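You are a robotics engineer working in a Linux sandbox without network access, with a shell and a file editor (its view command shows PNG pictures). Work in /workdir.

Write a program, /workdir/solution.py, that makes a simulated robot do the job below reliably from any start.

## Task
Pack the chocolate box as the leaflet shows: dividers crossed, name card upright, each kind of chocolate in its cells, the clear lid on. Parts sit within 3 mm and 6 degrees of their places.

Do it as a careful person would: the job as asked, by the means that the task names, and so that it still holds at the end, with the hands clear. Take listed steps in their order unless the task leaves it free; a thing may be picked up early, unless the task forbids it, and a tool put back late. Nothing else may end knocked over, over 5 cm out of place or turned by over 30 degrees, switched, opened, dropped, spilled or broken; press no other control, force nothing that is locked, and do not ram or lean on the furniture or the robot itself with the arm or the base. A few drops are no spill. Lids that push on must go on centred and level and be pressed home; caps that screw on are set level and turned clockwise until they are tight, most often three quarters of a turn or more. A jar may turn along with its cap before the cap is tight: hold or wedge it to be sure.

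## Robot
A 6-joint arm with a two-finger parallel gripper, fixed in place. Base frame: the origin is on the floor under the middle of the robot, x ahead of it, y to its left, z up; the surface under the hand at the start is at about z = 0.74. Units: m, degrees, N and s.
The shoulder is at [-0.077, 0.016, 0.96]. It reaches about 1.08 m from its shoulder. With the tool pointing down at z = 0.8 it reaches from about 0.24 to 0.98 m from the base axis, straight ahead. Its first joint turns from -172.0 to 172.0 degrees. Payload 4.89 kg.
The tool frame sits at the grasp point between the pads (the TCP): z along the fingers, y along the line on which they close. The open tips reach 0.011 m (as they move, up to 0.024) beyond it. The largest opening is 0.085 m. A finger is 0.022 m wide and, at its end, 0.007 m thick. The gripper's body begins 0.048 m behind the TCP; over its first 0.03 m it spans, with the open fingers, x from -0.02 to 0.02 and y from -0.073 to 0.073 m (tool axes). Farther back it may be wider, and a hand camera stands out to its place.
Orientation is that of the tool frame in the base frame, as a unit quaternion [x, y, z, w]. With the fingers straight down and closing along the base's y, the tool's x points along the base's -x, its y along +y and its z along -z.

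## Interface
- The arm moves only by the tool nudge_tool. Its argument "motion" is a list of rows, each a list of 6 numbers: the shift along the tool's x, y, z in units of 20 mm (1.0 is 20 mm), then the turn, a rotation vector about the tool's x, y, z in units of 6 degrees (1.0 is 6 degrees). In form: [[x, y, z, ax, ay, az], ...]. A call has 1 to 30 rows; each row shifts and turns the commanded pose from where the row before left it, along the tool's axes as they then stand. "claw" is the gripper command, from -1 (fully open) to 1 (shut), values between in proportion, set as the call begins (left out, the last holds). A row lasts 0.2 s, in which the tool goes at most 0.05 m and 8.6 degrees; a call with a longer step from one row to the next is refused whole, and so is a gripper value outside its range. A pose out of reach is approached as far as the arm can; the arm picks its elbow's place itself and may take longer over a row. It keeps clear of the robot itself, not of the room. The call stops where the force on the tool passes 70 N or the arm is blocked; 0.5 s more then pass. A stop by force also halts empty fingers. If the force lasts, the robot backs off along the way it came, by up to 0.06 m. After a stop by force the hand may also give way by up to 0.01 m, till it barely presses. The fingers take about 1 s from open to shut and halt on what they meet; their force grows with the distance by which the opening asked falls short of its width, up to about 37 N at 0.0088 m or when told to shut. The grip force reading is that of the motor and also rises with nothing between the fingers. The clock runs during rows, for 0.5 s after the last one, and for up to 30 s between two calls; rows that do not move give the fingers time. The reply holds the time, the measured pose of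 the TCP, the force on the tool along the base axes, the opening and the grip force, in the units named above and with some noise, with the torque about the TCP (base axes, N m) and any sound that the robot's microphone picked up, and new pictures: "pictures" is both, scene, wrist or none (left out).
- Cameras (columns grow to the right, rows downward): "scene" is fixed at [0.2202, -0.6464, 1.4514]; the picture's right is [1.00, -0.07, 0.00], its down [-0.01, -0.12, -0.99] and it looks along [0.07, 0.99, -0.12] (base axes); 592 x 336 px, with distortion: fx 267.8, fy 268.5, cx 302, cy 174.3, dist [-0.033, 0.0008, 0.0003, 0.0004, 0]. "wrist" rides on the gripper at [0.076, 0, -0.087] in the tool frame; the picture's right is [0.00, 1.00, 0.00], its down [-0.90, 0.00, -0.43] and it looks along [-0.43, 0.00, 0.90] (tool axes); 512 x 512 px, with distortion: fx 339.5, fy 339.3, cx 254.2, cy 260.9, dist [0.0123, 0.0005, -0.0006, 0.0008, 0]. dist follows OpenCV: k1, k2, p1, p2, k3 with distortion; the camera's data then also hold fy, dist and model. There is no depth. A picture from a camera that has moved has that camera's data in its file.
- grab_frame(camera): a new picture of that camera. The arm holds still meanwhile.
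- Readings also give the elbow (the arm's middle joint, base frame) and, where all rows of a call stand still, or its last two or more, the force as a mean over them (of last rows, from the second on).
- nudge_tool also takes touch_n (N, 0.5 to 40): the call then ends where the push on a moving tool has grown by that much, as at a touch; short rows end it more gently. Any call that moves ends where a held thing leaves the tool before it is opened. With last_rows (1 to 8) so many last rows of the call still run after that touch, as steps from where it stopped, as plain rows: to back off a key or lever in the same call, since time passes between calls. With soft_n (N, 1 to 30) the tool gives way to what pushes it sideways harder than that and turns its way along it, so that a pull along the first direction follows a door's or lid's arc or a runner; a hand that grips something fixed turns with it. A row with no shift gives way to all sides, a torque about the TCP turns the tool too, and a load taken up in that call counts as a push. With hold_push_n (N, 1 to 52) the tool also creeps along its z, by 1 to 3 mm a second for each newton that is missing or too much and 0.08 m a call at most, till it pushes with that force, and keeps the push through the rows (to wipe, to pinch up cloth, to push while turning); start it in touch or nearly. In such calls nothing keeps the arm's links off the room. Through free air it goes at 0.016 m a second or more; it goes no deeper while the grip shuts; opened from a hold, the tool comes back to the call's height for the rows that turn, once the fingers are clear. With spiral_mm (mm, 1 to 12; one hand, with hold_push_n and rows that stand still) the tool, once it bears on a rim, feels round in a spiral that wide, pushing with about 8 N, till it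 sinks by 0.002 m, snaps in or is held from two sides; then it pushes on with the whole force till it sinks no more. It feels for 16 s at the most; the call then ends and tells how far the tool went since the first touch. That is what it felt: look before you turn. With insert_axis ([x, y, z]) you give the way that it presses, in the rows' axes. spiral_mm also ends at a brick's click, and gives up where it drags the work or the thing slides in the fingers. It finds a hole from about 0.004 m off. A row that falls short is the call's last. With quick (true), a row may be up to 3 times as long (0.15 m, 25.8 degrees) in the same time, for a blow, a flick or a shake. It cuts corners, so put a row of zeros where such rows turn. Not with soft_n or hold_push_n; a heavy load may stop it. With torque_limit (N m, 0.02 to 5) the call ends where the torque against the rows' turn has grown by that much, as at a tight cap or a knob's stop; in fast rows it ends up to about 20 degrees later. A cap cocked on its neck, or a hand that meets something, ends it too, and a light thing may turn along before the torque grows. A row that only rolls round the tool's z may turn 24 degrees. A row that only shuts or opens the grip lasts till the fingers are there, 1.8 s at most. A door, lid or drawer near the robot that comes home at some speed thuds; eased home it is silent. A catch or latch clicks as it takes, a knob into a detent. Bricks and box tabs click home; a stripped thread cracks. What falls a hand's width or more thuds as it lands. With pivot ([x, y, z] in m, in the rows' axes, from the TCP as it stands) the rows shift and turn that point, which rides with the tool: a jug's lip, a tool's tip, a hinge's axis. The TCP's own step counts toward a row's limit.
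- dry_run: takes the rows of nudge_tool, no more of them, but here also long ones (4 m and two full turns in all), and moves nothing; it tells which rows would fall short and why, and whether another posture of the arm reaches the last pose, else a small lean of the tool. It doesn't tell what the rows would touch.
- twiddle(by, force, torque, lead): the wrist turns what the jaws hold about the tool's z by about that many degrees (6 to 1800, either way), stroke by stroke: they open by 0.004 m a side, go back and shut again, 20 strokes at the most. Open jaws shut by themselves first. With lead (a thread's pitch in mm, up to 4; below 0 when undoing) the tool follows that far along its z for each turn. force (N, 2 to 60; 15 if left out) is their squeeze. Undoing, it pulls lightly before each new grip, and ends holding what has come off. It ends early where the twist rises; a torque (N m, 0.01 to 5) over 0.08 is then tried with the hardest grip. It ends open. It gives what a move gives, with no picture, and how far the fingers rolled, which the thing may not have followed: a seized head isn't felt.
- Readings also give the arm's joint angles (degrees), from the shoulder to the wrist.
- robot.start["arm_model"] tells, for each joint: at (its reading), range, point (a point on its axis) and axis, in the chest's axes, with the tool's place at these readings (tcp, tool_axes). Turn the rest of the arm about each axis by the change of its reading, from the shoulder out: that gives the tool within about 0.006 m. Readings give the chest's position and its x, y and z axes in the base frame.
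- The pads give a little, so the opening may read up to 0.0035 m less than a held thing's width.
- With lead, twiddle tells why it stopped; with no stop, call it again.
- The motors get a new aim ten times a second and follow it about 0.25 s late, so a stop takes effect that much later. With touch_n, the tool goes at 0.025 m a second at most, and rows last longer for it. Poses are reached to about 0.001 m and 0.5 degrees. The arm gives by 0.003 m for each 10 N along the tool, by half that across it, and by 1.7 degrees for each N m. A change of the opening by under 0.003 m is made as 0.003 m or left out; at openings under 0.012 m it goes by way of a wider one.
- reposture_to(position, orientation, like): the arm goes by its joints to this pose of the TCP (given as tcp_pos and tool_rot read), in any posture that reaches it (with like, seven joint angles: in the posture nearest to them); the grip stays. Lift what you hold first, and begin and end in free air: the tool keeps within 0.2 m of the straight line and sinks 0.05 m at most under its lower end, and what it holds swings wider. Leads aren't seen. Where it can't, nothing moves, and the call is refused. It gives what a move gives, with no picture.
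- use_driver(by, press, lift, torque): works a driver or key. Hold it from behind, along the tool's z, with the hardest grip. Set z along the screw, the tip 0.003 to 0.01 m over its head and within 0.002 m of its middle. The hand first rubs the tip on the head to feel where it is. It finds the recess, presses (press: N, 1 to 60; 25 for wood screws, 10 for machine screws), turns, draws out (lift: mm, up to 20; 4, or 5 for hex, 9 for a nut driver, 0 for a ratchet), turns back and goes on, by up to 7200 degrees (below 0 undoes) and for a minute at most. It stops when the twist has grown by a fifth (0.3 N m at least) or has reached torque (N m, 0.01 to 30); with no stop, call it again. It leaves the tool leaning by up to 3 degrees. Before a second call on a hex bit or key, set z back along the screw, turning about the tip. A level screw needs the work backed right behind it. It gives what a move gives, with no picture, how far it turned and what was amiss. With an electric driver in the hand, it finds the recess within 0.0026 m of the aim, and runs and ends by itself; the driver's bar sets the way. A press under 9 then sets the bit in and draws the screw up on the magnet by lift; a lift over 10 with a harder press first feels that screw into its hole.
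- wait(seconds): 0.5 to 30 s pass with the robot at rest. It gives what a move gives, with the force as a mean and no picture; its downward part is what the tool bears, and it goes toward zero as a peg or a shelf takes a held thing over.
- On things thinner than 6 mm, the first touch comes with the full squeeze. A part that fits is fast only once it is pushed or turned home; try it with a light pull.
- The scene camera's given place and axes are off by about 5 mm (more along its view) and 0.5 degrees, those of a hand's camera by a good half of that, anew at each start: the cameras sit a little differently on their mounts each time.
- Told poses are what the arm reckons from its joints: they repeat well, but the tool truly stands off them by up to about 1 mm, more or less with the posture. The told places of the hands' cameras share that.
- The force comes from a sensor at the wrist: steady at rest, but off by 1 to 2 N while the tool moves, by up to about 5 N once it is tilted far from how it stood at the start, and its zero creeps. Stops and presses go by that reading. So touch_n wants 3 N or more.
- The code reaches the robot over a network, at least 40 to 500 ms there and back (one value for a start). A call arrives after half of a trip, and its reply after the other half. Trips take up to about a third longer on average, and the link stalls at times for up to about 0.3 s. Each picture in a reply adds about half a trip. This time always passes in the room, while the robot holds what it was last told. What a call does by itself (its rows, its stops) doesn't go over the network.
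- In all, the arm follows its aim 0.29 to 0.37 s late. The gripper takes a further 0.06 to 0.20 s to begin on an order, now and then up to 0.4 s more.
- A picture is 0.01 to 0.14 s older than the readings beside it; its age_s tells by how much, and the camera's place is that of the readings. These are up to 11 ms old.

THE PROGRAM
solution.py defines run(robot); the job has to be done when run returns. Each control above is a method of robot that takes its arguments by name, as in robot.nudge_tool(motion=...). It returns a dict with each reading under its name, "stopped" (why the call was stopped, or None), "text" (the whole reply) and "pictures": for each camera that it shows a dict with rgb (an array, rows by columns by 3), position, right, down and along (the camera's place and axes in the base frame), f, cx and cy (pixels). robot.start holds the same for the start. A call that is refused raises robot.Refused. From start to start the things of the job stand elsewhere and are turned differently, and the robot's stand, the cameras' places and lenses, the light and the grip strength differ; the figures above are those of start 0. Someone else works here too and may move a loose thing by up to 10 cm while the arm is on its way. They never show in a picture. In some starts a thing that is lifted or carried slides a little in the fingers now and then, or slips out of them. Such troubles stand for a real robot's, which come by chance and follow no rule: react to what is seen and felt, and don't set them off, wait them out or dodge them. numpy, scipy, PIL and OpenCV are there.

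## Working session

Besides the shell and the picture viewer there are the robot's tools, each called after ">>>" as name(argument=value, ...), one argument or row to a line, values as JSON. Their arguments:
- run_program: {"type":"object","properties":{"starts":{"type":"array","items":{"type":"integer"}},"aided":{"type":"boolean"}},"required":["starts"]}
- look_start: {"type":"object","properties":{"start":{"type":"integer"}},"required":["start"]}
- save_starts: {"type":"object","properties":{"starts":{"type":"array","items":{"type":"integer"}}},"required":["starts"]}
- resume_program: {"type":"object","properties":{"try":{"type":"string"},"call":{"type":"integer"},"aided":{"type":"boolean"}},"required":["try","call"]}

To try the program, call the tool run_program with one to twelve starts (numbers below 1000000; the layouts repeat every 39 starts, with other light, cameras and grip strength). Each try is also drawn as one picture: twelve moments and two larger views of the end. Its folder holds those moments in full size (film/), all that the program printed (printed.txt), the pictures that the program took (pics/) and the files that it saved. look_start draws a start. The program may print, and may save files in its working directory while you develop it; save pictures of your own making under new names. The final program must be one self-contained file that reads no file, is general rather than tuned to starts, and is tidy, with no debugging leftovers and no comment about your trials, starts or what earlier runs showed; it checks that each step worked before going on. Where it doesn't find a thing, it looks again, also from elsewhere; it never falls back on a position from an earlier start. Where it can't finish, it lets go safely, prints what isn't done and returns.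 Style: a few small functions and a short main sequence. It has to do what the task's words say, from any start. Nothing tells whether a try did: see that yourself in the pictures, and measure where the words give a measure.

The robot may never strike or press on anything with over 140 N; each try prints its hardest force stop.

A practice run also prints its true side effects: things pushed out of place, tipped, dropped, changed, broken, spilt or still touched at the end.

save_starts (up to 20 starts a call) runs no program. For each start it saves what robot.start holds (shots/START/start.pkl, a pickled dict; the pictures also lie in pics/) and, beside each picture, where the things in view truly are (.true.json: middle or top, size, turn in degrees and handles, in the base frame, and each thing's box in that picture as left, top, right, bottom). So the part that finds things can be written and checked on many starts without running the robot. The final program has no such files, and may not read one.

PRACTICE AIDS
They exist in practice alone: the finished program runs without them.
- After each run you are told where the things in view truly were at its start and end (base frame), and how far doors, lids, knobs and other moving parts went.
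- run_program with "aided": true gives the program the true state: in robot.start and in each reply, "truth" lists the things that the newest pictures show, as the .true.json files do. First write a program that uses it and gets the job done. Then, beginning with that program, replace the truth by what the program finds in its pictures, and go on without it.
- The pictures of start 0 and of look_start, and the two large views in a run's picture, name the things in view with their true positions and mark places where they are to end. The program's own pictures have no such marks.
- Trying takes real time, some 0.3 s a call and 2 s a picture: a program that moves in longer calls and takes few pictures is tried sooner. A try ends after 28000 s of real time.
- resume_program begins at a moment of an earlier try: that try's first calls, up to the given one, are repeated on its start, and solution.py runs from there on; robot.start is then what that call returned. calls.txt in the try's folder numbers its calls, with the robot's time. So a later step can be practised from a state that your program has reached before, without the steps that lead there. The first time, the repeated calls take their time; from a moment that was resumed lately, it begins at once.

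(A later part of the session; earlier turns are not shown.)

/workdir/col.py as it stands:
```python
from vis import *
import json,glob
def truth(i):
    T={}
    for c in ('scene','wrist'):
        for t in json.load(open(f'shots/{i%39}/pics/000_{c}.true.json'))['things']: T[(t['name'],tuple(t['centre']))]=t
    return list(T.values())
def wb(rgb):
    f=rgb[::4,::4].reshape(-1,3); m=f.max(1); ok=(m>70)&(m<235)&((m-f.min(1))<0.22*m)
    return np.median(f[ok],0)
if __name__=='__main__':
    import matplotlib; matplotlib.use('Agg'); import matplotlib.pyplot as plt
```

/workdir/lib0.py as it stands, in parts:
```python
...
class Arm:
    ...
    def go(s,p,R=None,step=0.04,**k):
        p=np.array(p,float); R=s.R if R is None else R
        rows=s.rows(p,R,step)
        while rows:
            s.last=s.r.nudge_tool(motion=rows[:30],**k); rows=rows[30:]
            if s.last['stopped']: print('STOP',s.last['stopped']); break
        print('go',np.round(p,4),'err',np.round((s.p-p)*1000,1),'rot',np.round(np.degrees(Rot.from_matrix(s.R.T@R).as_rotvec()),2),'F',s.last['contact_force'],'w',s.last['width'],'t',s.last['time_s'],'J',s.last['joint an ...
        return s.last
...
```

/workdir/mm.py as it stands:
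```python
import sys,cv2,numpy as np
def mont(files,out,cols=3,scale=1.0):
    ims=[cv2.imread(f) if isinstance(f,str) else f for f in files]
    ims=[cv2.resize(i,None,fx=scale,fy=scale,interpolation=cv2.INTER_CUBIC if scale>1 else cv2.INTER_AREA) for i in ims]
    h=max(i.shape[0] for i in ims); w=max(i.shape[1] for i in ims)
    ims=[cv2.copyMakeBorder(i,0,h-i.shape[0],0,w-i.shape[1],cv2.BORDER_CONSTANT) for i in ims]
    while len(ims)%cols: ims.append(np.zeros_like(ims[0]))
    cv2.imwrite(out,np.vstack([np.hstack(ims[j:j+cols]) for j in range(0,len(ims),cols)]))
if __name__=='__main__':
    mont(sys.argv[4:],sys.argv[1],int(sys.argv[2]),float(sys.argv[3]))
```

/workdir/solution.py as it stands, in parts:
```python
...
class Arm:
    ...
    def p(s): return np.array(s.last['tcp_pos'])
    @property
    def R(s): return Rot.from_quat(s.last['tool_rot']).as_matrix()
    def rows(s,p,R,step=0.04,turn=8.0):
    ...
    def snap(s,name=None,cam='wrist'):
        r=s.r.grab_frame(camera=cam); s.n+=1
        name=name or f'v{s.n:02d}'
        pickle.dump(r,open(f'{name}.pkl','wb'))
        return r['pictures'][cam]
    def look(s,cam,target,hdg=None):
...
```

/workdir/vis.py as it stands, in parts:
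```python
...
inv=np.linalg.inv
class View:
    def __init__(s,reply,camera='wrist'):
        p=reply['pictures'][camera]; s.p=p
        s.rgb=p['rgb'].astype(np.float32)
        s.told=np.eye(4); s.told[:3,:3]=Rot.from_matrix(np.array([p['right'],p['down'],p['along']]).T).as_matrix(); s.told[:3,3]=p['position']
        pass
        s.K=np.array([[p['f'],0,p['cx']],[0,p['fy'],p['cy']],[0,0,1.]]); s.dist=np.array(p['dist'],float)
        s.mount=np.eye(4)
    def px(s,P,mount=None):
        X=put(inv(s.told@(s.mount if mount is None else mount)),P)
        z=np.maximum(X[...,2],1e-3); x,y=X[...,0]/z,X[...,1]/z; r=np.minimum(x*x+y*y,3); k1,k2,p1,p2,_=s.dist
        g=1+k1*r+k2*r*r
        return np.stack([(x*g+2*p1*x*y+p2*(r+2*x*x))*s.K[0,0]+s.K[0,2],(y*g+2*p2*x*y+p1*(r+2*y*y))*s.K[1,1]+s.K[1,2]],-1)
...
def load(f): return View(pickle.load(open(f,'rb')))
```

View /workdir/tmp/a.png

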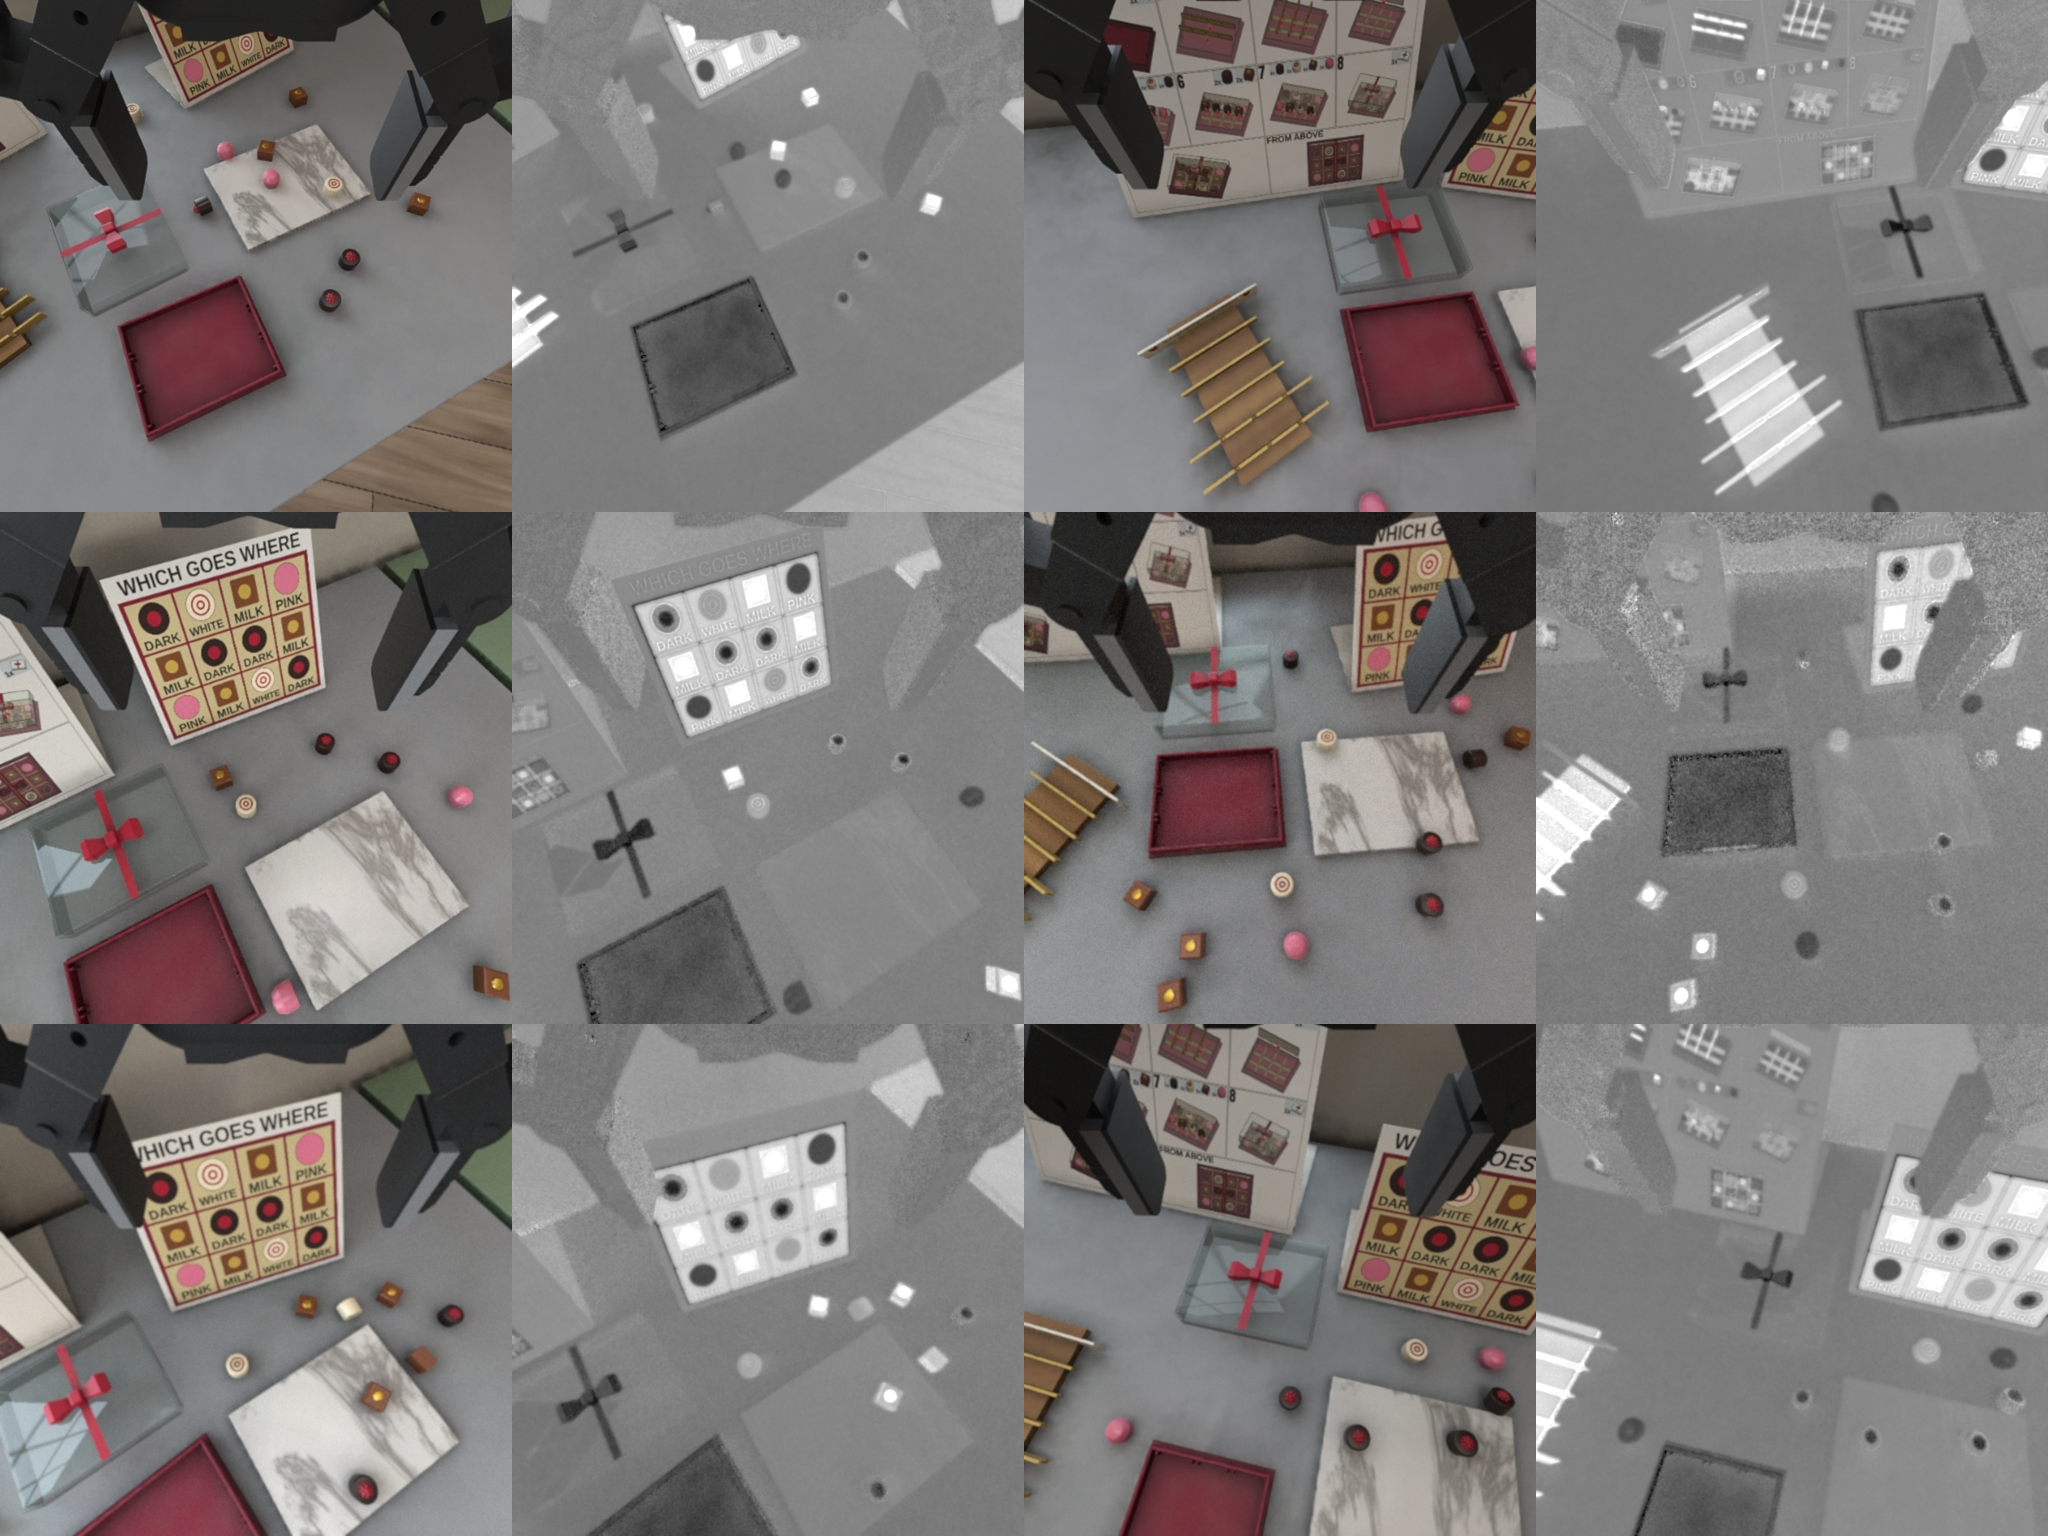

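```bash
cd /workdir; python3 - <<'E'
from col import *
from collections import defaultdict
from scipy.cluster.vq import kmeans2
S=defaultdict(list)
for s in (40,42,43,45,51,56,58,59,62,63,67,72):
  D=defaultdict(list)
  for i in range(5):
    v=load(f'runs/007_start{s}/s{i}.pkl'); g=wb(v.rgb); c=np.log(cv2.GaussianBlur(v.rgb,(0,0),0.7)/g+0.04)
    F=np.stack([c[...,0]-c[...,1],c[...,1]-c[...,2],c[...,0]],-1)
    for t in truth(s):
        u=v.px(np.array(t['centre']))
        if not(30<u[0]<480 and 30<u[1]<290): continue
        x,y=int(u[0]),int(u[1]); P=F[y-22:y+22,x-22:x+22]; a,b,L=P[...,0],P[...,1],P[...,2]; n=t['name']
        er=lambda m,k=3:cv2.erode(m.astype(np.uint8),np.ones((k,k)))>0
        if n=='chocolate box': D['box']+=list(P[er(a>.3)])
        if n=='milk chocolate': D['milk']+=list(P[er((a>.2)&(b>.05))&(L<0.15)]); D['nut']+=list(P[er((b>.5)&(L>0.1),2)])
        if n=='dark chocolate': D['dark']+=list(P[er((L<-.55)&(a<.45)&(b>-.1))]); D['rasp']+=list(P[er((a>.5)&(b<0.05),2)])
        if n=='pink chocolate': D['pink']+=list(P[er((a>.2)&(b<0)&(L>-.1))])
        if n=='white chocolate': D['white']+=list(P[er((b>.11)&(L>0)&(a<.35))])
        if n=='short divider': D['wood']+=list(P[er((b>.2)&(a>b*.55))]); D['gold']+=list(P[er((b>.3)&(a<b*.4),2)])
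  for k,x in D.items():
    if len(x)>5: S[k].append(np.percentile(np.array(x),[5,50,95],axis=0))
for k,x in S.items():
    x=np.array(x)
    print(k.ljust(6),len(x),' | '.join(f'{n}: lo {x[:,0,j].min():.2f} med {x[:,1,j].min():.2f}..{x[:,1,j].max():.2f} hi {x[:,2,j].max():.2f}' for j,n in enumerate('abL')))
E
```

```text
box    12 a: lo 0.66 med 0.73..1.00 hi 1.20 | b: lo -0.37 med -0.27..-0.15 hi -0.12 | L: lo -0.22 med -0.17..0.00 hi 0.27
pink   12 a: lo 0.37 med 0.52..0.61 hi 0.67 | b: lo -0.20 med -0.17..-0.14 hi -0.08 | L: lo 0.03 med 0.34..0.48 hi 0.67
milk   12 a: lo 0.24 med 0.34..0.47 hi 0.56 | b: lo 0.10 med 0.18..0.37 hi 0.78 | L: lo -0.84 med -0.20..-0.01 hi 0.13
nut    12 a: lo 0.05 med 0.16..0.27 hi 0.33 | b: lo 0.53 med 0.62..0.79 hi 0.95 | L: lo 0.12 med 0.18..0.51 hi 0.79
dark   12 a: lo -0.01 med 0.13..0.20 hi 0.35 | b: lo -0.02 med 0.03..0.08 hi 0.18 | L: lo -1.52 med -1.05..-0.82 hi -0.65
rasp   12 a: lo 0.55 med 0.82..1.03 hi 1.34 | b: lo -0.26 med -0.15..-0.11 hi -0.01 | L: lo -0.76 med -0.12..0.06 hi 0.44
wood   11 a: lo 0.20 med 0.23..0.29 hi 0.32 | b: lo 0.22 med 0.27..0.38 hi 0.46 | L: lo -0.36 med -0.15..-0.00 hi 0.21
gold   11 a: lo 0.13 med 0.15..0.19 hi 0.30 | b: lo 0.36 med 0.38..0.51 hi 0.91 | L: lo -0.39 med 0.12..0.35 hi 0.44
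```

```bash
cd /workdir
mkdir -p src; cat > src/a_core.py <<'E'
"""Pack the chocolate box in the leaflet's order: dividers, name card, chocolates, lid.

Lengths are in metres and angles in radians; poses are 4 x 4 matrices in the base frame.
The box's frame has x along its length and y toward the name card.
"""
import cv2
import numpy as np
from numpy.linalg import inv, norm
from scipy.optimize import least_squares
from scipy.spatial import cKDTree
from scipy.spatial.transform import Rotation

MM, DEG = 0.001, np.pi / 180
TABLE = 0.74
TIP = 0.024
STILL = [0.0] * 6


class Trouble(Exception):
    """A step did not work."""


# ---------------------------------------------------------------- geometry

def pose(place=(0, 0, 0), turn=(0, 0, 0)):
    matrix = np.eye(4)
    matrix[:3, :3] = cv2.Rodrigues(np.array(turn, float))[0]
    matrix[:3, 3] = place
    return matrix


def level(x, y, z, yaw=0.0):
    return pose((x, y, z), (0, 0, yaw))


def tool_pose(place, heading, lean=0.0):
    """Fingers down, the camera looking toward `heading`; a positive lean lifts the camera."""
    return pose(place, (0, 0, heading)) @ pose(turn=(0, np.pi + lean, 0))


def put(frame, points):
    return np.asarray(points) @ frame[:3, :3].T + frame[:3, 3]


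def raised(frame, height):
    return pose((0, 0, height)) @ frame


def wrap(angle, period=2 * np.pi):
    return (angle + period / 2) % period - period / 2


def yaw_of(frame):
    return np.arctan2(frame[1, 0], frame[0, 0])


def heading_of(tool):
    return np.arctan2(-tool[0, 1], tool[1, 1])


def rotation_between(first, second):
    return Rotation.from_matrix(first[:3, :3].T @ second[:3, :3]).as_rotvec()


def block(*levels):
    """Corners of a convex solid from its (half length, half width, height) levels in mm."""
    return np.array([(i * a, j * b, z) for a, b, z in levels for i in (-1, 1) for j in (-1, 1)]) * MM


def turned(*levels):
    """Corners of a round solid from its (radius, height) levels in mm."""
    angles = np.arange(20) * np.pi / 10
    return np.array([(r * np.cos(t), r * np.sin(t), z) for r, z in levels for t in angles]) * MM


# ---------------------------------------------------------------- colours

def ramp(value, low, high):
    return np.clip((value - low) / (high - low), 0, 1)


def tones(colour):
    """Redness, yellowness and lightness, all zero on the grey table."""
    red, green, blue = np.moveaxis(np.log(np.maximum(colour, 0) + 0.04), -1, 0)
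    return red - green, green - blue, red


def crimson(red, yellow, light):
    return ramp(red - yellow, 0.2, 0.9)


def gold(red, yellow, light):
    return ramp(yellow - 1.3 * red, 0.02, 0.2) * ramp(yellow, 0.15, 0.3)


def wooden(red, yellow, light):
    return ramp(yellow, 0.1, 0.3) * ramp(red, 0.03, 0.13)


def cream(red, yellow, light):
    return ramp(yellow, 0.04, 0.15) * ramp(red, 0.24, 0.14) * ramp(light, -0.6, -0.3)


# ---------------------------------------------------------------- the hand

def finger_reach(width):
    return 0.0104 + np.sqrt(0.0572 ** 2 - (width / 2 - 0.0049) ** 2) - 0.043


def hand_shape(width):
    """Convex pieces of the gripper in the tool frame."""
    inner, tip = width / 2 / MM, finger_reach(width) / MM
    finger = [(11, inner, inner + 7, tip), (11, inner, inner + 13, tip - 28), (11, inner, inner + 25, tip - 36)]
    links = [(14, inner, inner + 26, tip - 36), (20, 10, max(inner + 32, 64), -48), (20, 10, max(inner + 32, 64), -78)]
    pieces = [np.array([(i * x, side * y, z) for x, *span, z in piece for y in span for i in (-1, 1)]) * MM
              for piece in (finger, links) for side in (-1, 1)]
    return pieces + [block((20, 38, -48), (38, 45, -78), (38, 45, -150))]


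class Hand:
    """Moves the tool, and keeps track of the commanded pose on which the rows build."""

    def __init__(self, robot):
        self.robot = robot
        self.state = robot.start
        self.aim = self.pose
        self.heading = self.joint_heading()
        self.mount = np.eye(4)

    @property
    def pose(self):
        return pose(self.state["tcp_pos"], Rotation.from_quat(self.state["tool_rot"]).as_rotvec())

    @property
    def width(self):
        return self.state["width"]

    def joint_heading(self):
        joints = self.state["joint angles"]
        rough = (joints[0] - joints[-1]) * DEG
        return rough + wrap(heading_of(self.aim) - rough)

    def path(self, goals, step):
        """Poses from the commanded one through the goals, a row apart, within the last joint's range."""
        poses, heading = [self.aim], self.heading
        for goal in goals:
            start, middle = poses[-1], arm_bearing(goal[:3, 3])
            swing = middle + wrap(heading_of(goal) - middle) - heading
            tip = rotation_between(start, level(0, 0, 0, -swing) @ goal)
            shift = goal[:3, 3] - start[:3, 3]
            count = int(max(norm(shift) / step, (abs(swing) + norm(tip)) / (8 * DEG))) + 1
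            for part in np.arange(1, count + 1) / count:
                poses.append(level(0, 0, 0, swing * part) @ start @ pose(turn=tip * part))
                poses[-1][:3, 3] = start[:3, 3] + shift * part
            heading += swing
        return poses

    def move(self, *goals, step=0.035, **options):
        """Go through the goals; returns why the tool stopped early, or None."""
        poses = self.path(goals, step)
        for first in range(0, len(poses) - 1, 30):
            part = poses[first:first + 31]
            rows = [[*map(float, (inv(a) @ b)[:3, 3] / 0.02), *map(float, rotation_between(a, b) / (6 * DEG))]
                    for a, b in zip(part, part[1:])]
            self.state = self.robot.nudge_tool(motion=rows, **options)
            self.follow(part)
            if self.state["stopped"]:
                return self.state["stopped"]
        return None

    def follow(self, poses):
        """Bring the record of the commanded pose into line with a call's outcome."""
        now, self.aim = self.pose, poses[-1].copy()
        if self.state["stopped"]:
            steps = [a + (b - a) * part for a, b in zip(poses, poses[1:]) for part in np.linspace(0, 1, 60)]
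            near = min(steps, key=lambda p: norm(p[:3, 3] - now[:3, 3]) + 0.05 * norm(p[:3, :3] - now[:3, :3]))
            self.aim = pose(near[:3, 3], Rotation.from_matrix(near[:3, :3]).as_rotvec())
        miss, twist = now[:3, 3] - self.aim[:3, 3], rotation_between(self.aim, now)
        if norm(self.state["contact_force"]) < 4 or self.state["stopped"]:
            self.aim = self.aim @ pose(turn=twist * (1 if norm(twist) > 1.2 * DEG else 0.04))
            self.aim[:3, 3] += miss * (1 if norm(miss) > 2.5 * MM else 0.15)
        self.heading = self.joint_heading()

    def grip(self, width):
        claw = float(np.clip(1 - width / 0.0425, -1, 1))
        self.state = self.robot.nudge_tool(motion=[STILL] * 3, claw=claw)
        self.state = self.robot.nudge_tool(motion=[STILL] * 2)
        return self.width

    def look(self):
        self.state = self.robot.nudge_tool(motion=[STILL] * 2, pictures="wrist")
        return View(self.state["pictures"]["wrist"], self.mount, self.pose, self.width)


def arm_bearing(place):
    """The first joint's angle that puts an upright tool at this place."""
    x, y = place[0] - 0.06, place[1]
    return np.arctan2(y, x) - np.arcsin(min(0.134 / np.hypot(x, y), 1))


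# ---------------------------------------------------------------- pictures

class View:
    """A white-balanced picture with its camera, and with the gripper masked out."""

    def __init__(self, picture, mount=np.eye(4), tool=None, width=0.085):
        rgb = picture["rgb"].astype(np.float32)
        bright = rgb.max(2)
        grey = (bright > 60) & (bright < 240) & (bright - rgb.min(2) < 0.22 * bright)
        self.colour = rgb / (np.median(rgb[grey], 0) if grey.mean() > 0.01 else 128)
        self.tones = tones(cv2.GaussianBlur(self.colour, (0, 0), 0.7))
        self.lens = np.array([[picture["f"], 0, picture["cx"]], [0, picture["fy"], picture["cy"]], [0, 0, 1]])
        self.dist = np.array(picture["dist"], float)
        axes = np.array([picture["right"], picture["down"], picture["along"]]).T
        self.told = pose(picture["position"], Rotation.from_matrix(axes).as_rotvec())
        self.mount, self.tool, self.width = mount, tool, width
        self.hidden = np.zeros(bright.shape, bool)
        if tool is not None:
            self.hidden = self.covered(hand_shape(width), tool, 6)

    @property
    def camera(self):
        return self.told @ self.mount

    def pixels(self, points):
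        local = put(inv(self.camera), points)
        depth = np.maximum(local[..., 2], 0.01)
        x, y = local[..., 0] / depth, local[..., 1] / depth
        k1, k2, p1, p2 = self.dist[:4]
        r = np.minimum(x * x + y * y, 3)
        gain = 1 + k1 * r + k2 * r * r
        bent = [x * gain + 2 * p1 * x * y + p2 * (r + 2 * x * x), y * gain + 2 * p2 * x * y + p1 * (r + 2 * y * y)]
        return np.stack(bent, -1) * self.lens[[0, 1], [0, 1]] + self.lens[:2, 2]

    def rays(self, pixels):
        flat = cv2.undistortPoints(np.array(pixels, float).reshape(-1, 1, 2), self.lens, self.dist)[:, 0]
        return np.c_[flat, np.ones(len(flat))] @ self.camera[:3, :3].T

    def on_plane(self, pixels, height):
        eye, rays = self.camera[:3, 3], self.rays(pixels)
        return eye + rays * ((height - eye[2]) / np.minimum(rays[:, 2:], -0.01))

    def sample(self, pixels):
        at = np.float32(pixels)
        return cv2.remap(self.colour, at[..., 0], at[..., 1], cv2.INTER_CUBIC, borderMode=cv2.BORDER_REPLICATE)

    def covered(self, shape, frame, margin=0):
        mask = np.zeros(self.colour.shape[:2], np.uint8)
        for piece in shape:
            cv2.fillConvexPoly(mask, cv2.convexHull(np.int32(self.pixels(put(frame, piece)).round())), 1)
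        return cv2.dilate(mask, disc(margin)) > 0

    def shows(self, pixels, border=5):
        rows, columns = self.hidden.shape
        inside = np.clip(pixels, border, [columns - 1 - border, rows - 1 - border])
        return (inside == pixels).all(-1) & ~self.hidden[np.int32(inside[..., 1]), np.int32(inside[..., 0])]

    def blobs(self, mask, height, least=20):
        """Each patch of the mask as an outline on a level plane, with the pose and sides of its rectangle."""
        for contour in cv2.findContours(np.uint8(mask & ~self.hidden), cv2.RETR_EXTERNAL, cv2.CHAIN_APPROX_NONE)[0]:
            if cv2.contourArea(contour) >= least:
                yield Blob(self, contour[:, 0], height)


class Blob:
    def __init__(self, view, contour, height):
        self.view, self.contour = view, contour
        self.outline = view.on_plane(contour, height)[:, :2]
        middle, sides, angle = cv2.minAreaRect(np.float32(self.outline))
        self.middle, self.length, self.breadth = np.array(middle), max(sides), min(sides)
        self.yaw = (angle + 90 * (sides[1] > sides[0])) * DEG
        self.area = cv2.contourArea(np.float32(self.outline))
        self.whole = all(view.shows(contour + step, 1).all() for step in ((2, 2), (2, -2), (-2, 2), (-2, -2)))


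def disc(radius):
    return cv2.getStructuringElement(cv2.MORPH_ELLIPSE, (2 * radius + 1,) * 2)


def opened(mask, radius):
    return cv2.morphologyEx(np.uint8(mask), cv2.MORPH_OPEN, disc(radius)) > 0


def closed(mask, radius):
    return cv2.morphologyEx(np.uint8(mask), cv2.MORPH_CLOSE, disc(radius)) > 0


def silhouette(view, shape, frame, spacing=3):
    """Points of a shape on its visible outline, and the outward normals there in the picture."""
    hulls = []
    for piece in shape:
        pixels = view.pixels(put(frame, piece))
        order = cv2.convexHull(np.float32(pixels), returnPoints=False)[:, 0]
        along = np.roll(pixels[order], -1, 0) - pixels[order]
        length = norm(along, axis=1) + 1e-9
        hulls.append((piece[order], pixels[order], along[:, ::-1] * (1, -1) / length[:, None], length))
    found = []
    for number, (corners, _, normals, length) in enumerate(hulls):
        ends = np.cumsum(np.minimum(length, 900))
        stations = np.arange(spacing / 2, ends[-1], spacing)
        side = np.searchsorted(ends, stations)
        back = (ends[side] - stations) / np.minimum(length, 900)[side]
        points = corners[side] * back[:, None] + np.roll(corners, -1, 0)[side] * (1 - back[:, None])
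        pixels = view.pixels(put(frame, points))
        keep = view.shows(pixels)
        for _, others, outward, _ in hulls[:number] + hulls[number + 1:]:
            keep &= (((pixels + 0.4 * normals[side])[:, None] - others) * outward).sum(2).max(1) > 0
        found.append(np.c_[points, normals[side]][keep])
    found = np.vstack(found)
    return found[:, :3], found[:, 3:]


def edges_near(view, pixels, normals, colour, reach):
    """Where the colour ends along each normal, to a fraction of a pixel, and whether it does."""
    steps = np.arange(-reach - 3, reach + 3.1, 0.5)
    profile = view.sample(pixels[:, None] + steps[:, None] * normals[:, None])
    score = colour(*tones(profile))
    drop = (score[:, :-6] + score[:, 1:-5] - score[:, 5:-1] - score[:, 6:])[:, 3:-3] / 2
    best = (drop - 0.1 * np.abs(steps[6:-6]) / reach).argmax(1) + 6
    window = profile[np.arange(len(pixels))[:, None], best[:, None] + np.arange(-5, 6)]
    inner, outer = window[:, :2].mean(1, keepdims=True), window[:, -2:].mean(1, keepdims=True)
    share = ((window - outer) * (inner - outer)).sum(2) / (((inner - outer) ** 2).sum(2) + 1e-6)
    found = pixels + normals * (steps[best] + (np.clip(share, -0.1, 1.1).sum(1) - 5.5) / 2)[:, None]
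    return found, (drop.max(1) > 0.2) & view.shows(found)


def fit(views, shape, colour, place, spread, reaches=(12, 6, 3, 3)):
    """Fit a shape's outline to the pictures.

    place(numbers, view) gives the shape's pose; the numbers start at zero and may stray by about
    `spread`. Returns the numbers and the share of the outline that lies on an edge.
    """
    numbers, spread = np.zeros(len(spread)), np.array(spread)
    for reach in reaches:
        marks, expected = [], 0
        for view in views:
            frame = place(numbers * spread, view)
            points, normals = silhouette(view, shape, frame)
            expected += len(points)
            if len(points):
                found, good = edges_near(view, view.pixels(put(frame, points)), normals, colour, reach)
                marks.append((view, points[good], normals[good], found[good]))

        def misses(trial):
            return np.concatenate([((view.pixels(put(place(trial * spread, view), points)) - found) * normals).sum(1)
                                   for view, points, normals, found in marks] + [trial * 0.5])

        if expected < 12:
            return numbers * spread, 0.0
        numbers = least_squares(misses, numbers, loss="cauchy", f_scale=max(0.5, reach / 5), max_nfev=12).x
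    return numbers * spread, (np.abs(misses(numbers)[:-len(spread)]) < 1.3).sum() / expected


def fit_level(views, shape, colour, guess, **options):
    """The pose of a thing that stands on a level surface, and how well it fits."""
    def place(numbers, _=None):
        return guess @ level(numbers[0], numbers[1], 0, numbers[2])

    numbers, match = fit(views, shape, colour, place, (0.01, 0.01, 0.2), **options)
    return place(numbers), match
E
cat > t2.py <<'E'
import pickle,numpy as np,cv2,time
exec(open('src/a_core.py').read())
from col import truth
from mm import mont
def L(f,mount=np.eye(4)):
    r=pickle.load(open(f,'rb'))
    return View(r['pictures']['wrist'],mount,pose(r['tcp_pos'],Rotation.from_quat(r['tool_rot']).as_rotvec()),r['width'])
BOX=[block((88.5,72.5,0),(88.5,72.5,5.3)),block((83.7,67.7,0),(83.7,67.7,22.7))]
if __name__=='__main__':
  for s in (40,42,43,45,51,56,58,59,62,63,67,72):
    T=truth(s); b=T[0]; out=f"{s} {b['centre'][:2]} {b['yaw']}"
    for i in range(3):
        v=L(f'runs/007_start{s}/s{i}.pkl')
        for B in v.blobs(opened(crimson(*v.tones)>.7,3),0.755,1500):
            if B.whole:
                t=time.time(); P,m=fit_level([v],BOX,crimson,level(*B.middle,TABLE,B.yaw))
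                out+=f' | box {B.length:.3f} {B.breadth:.3f} {np.round(P[:2,3],3)} {yaw_of(P)/DEG:.0f} m={m:.2f}'
        for B in v.blobs(opened(closed(wooden(*v.tones)>.5,2),8),0.755,1500):
            if B.whole: out+=f' | rack {B.length:.3f} {B.breadth:.3f}'
    print(out)
E
python3 t2.py
```

```text
40 [0.68, 0.227] 0.0 | box 0.173 0.141 [0.679 0.227] 180 m=1.00 | rack 0.195 0.099 | box 0.173 0.141 [0.68  0.228] 180 m=0.99
42 [0.406, 0.519] -45.0 | box 0.177 0.141 [0.405 0.521] 135 m=1.00 | rack 0.176 0.094 | box 0.173 0.142 [0.405 0.521] 135 m=0.99 | box 0.136 0.072 [0.521 0.637] 65 m=0.03
43 [0.705, 0.031] -90.0 | box 0.174 0.139 [0.704 0.031] 89 m=0.55 | rack 0.173 0.094 | box 0.170 0.141 [0.704 0.027] 89 m=0.64
45 [0.328, 0.602] 5.0 | box 0.176 0.138 [0.331 0.6  ] 4 m=0.72 | rack 0.173 0.093 | box 0.168 0.142 [0.329 0.598] 5 m=0.58 | box 0.135 0.071 [0.314 0.77 ] 116 m=0.02 | rack 0.103 0.073 | rack 0.288 0.184
51 [0.314, 0.655] 8.0 | box 0.176 0.138 [0.312 0.649] 8 m=0.58 | box 0.169 0.144 [0.312 0.651] 8 m=0.61 | box 0.135 0.070 [0.32  0.826] 113 m=0.02 | rack 0.315 0.235
56 [0.442, 0.433] -154.0 | rack 0.176 0.094 | box 0.172 0.142 [0.442 0.429] 26 m=0.99 | box 0.137 0.072 [0.632 0.654] 62 m=0.02
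58 [0.375, 0.657] 5.0 | box 0.178 0.140 [0.378 0.653] 5 m=1.00 | box 0.172 0.148 [0.376 0.653] 5 m=1.00 | rack 0.189 0.096 | box 0.137 0.072 [0.372 0.82 ] 115 m=0.03
59 [0.562, 0.244] 132.0 | rack 0.187 0.095 | box 0.169 0.139 [0.566 0.24 ] 132 m=0.61
62 [0.309, 0.666] -2.0 | box 0.178 0.141 [0.306 0.663] 178 m=0.98 | rack 0.176 0.093 | box 0.171 0.148 [0.305 0.664] 178 m=1.00 | box 0.138 0.072 [0.335 0.83 ] 104 m=0.04 | rack 0.118 0.071
63 [0.414, 0.604] -4.0 | box 0.176 0.138 [0.413 0.603] 176 m=0.58 | rack 0.174 0.091 | box 0.168 0.144 [0.413 0.604] 176 m=0.64 | rack 0.176 0.096 | box 0.131 0.071 [0.423 0.773] 111 m=0.03
67 [0.425, 0.611] 4.0 | box 0.179 0.140 [0.425 0.609] 4 m=0.99 | box 0.172 0.147 [0.423 0.611] 4 m=0.99 | rack 0.180 0.099 | box 0.139 0.072 [0.418 0.776] 114 m=0.04
72 [0.32, 0.616] 0.0 | box 0.178 0.140 [0.324 0.617] 0 m=1.00 | rack 0.184 0.092 | box 0.170 0.145 [0.322 0.616] 0 m=1.00 | box 0.092 0.074 [0.301 0.77 ] 90 m=0.16
```

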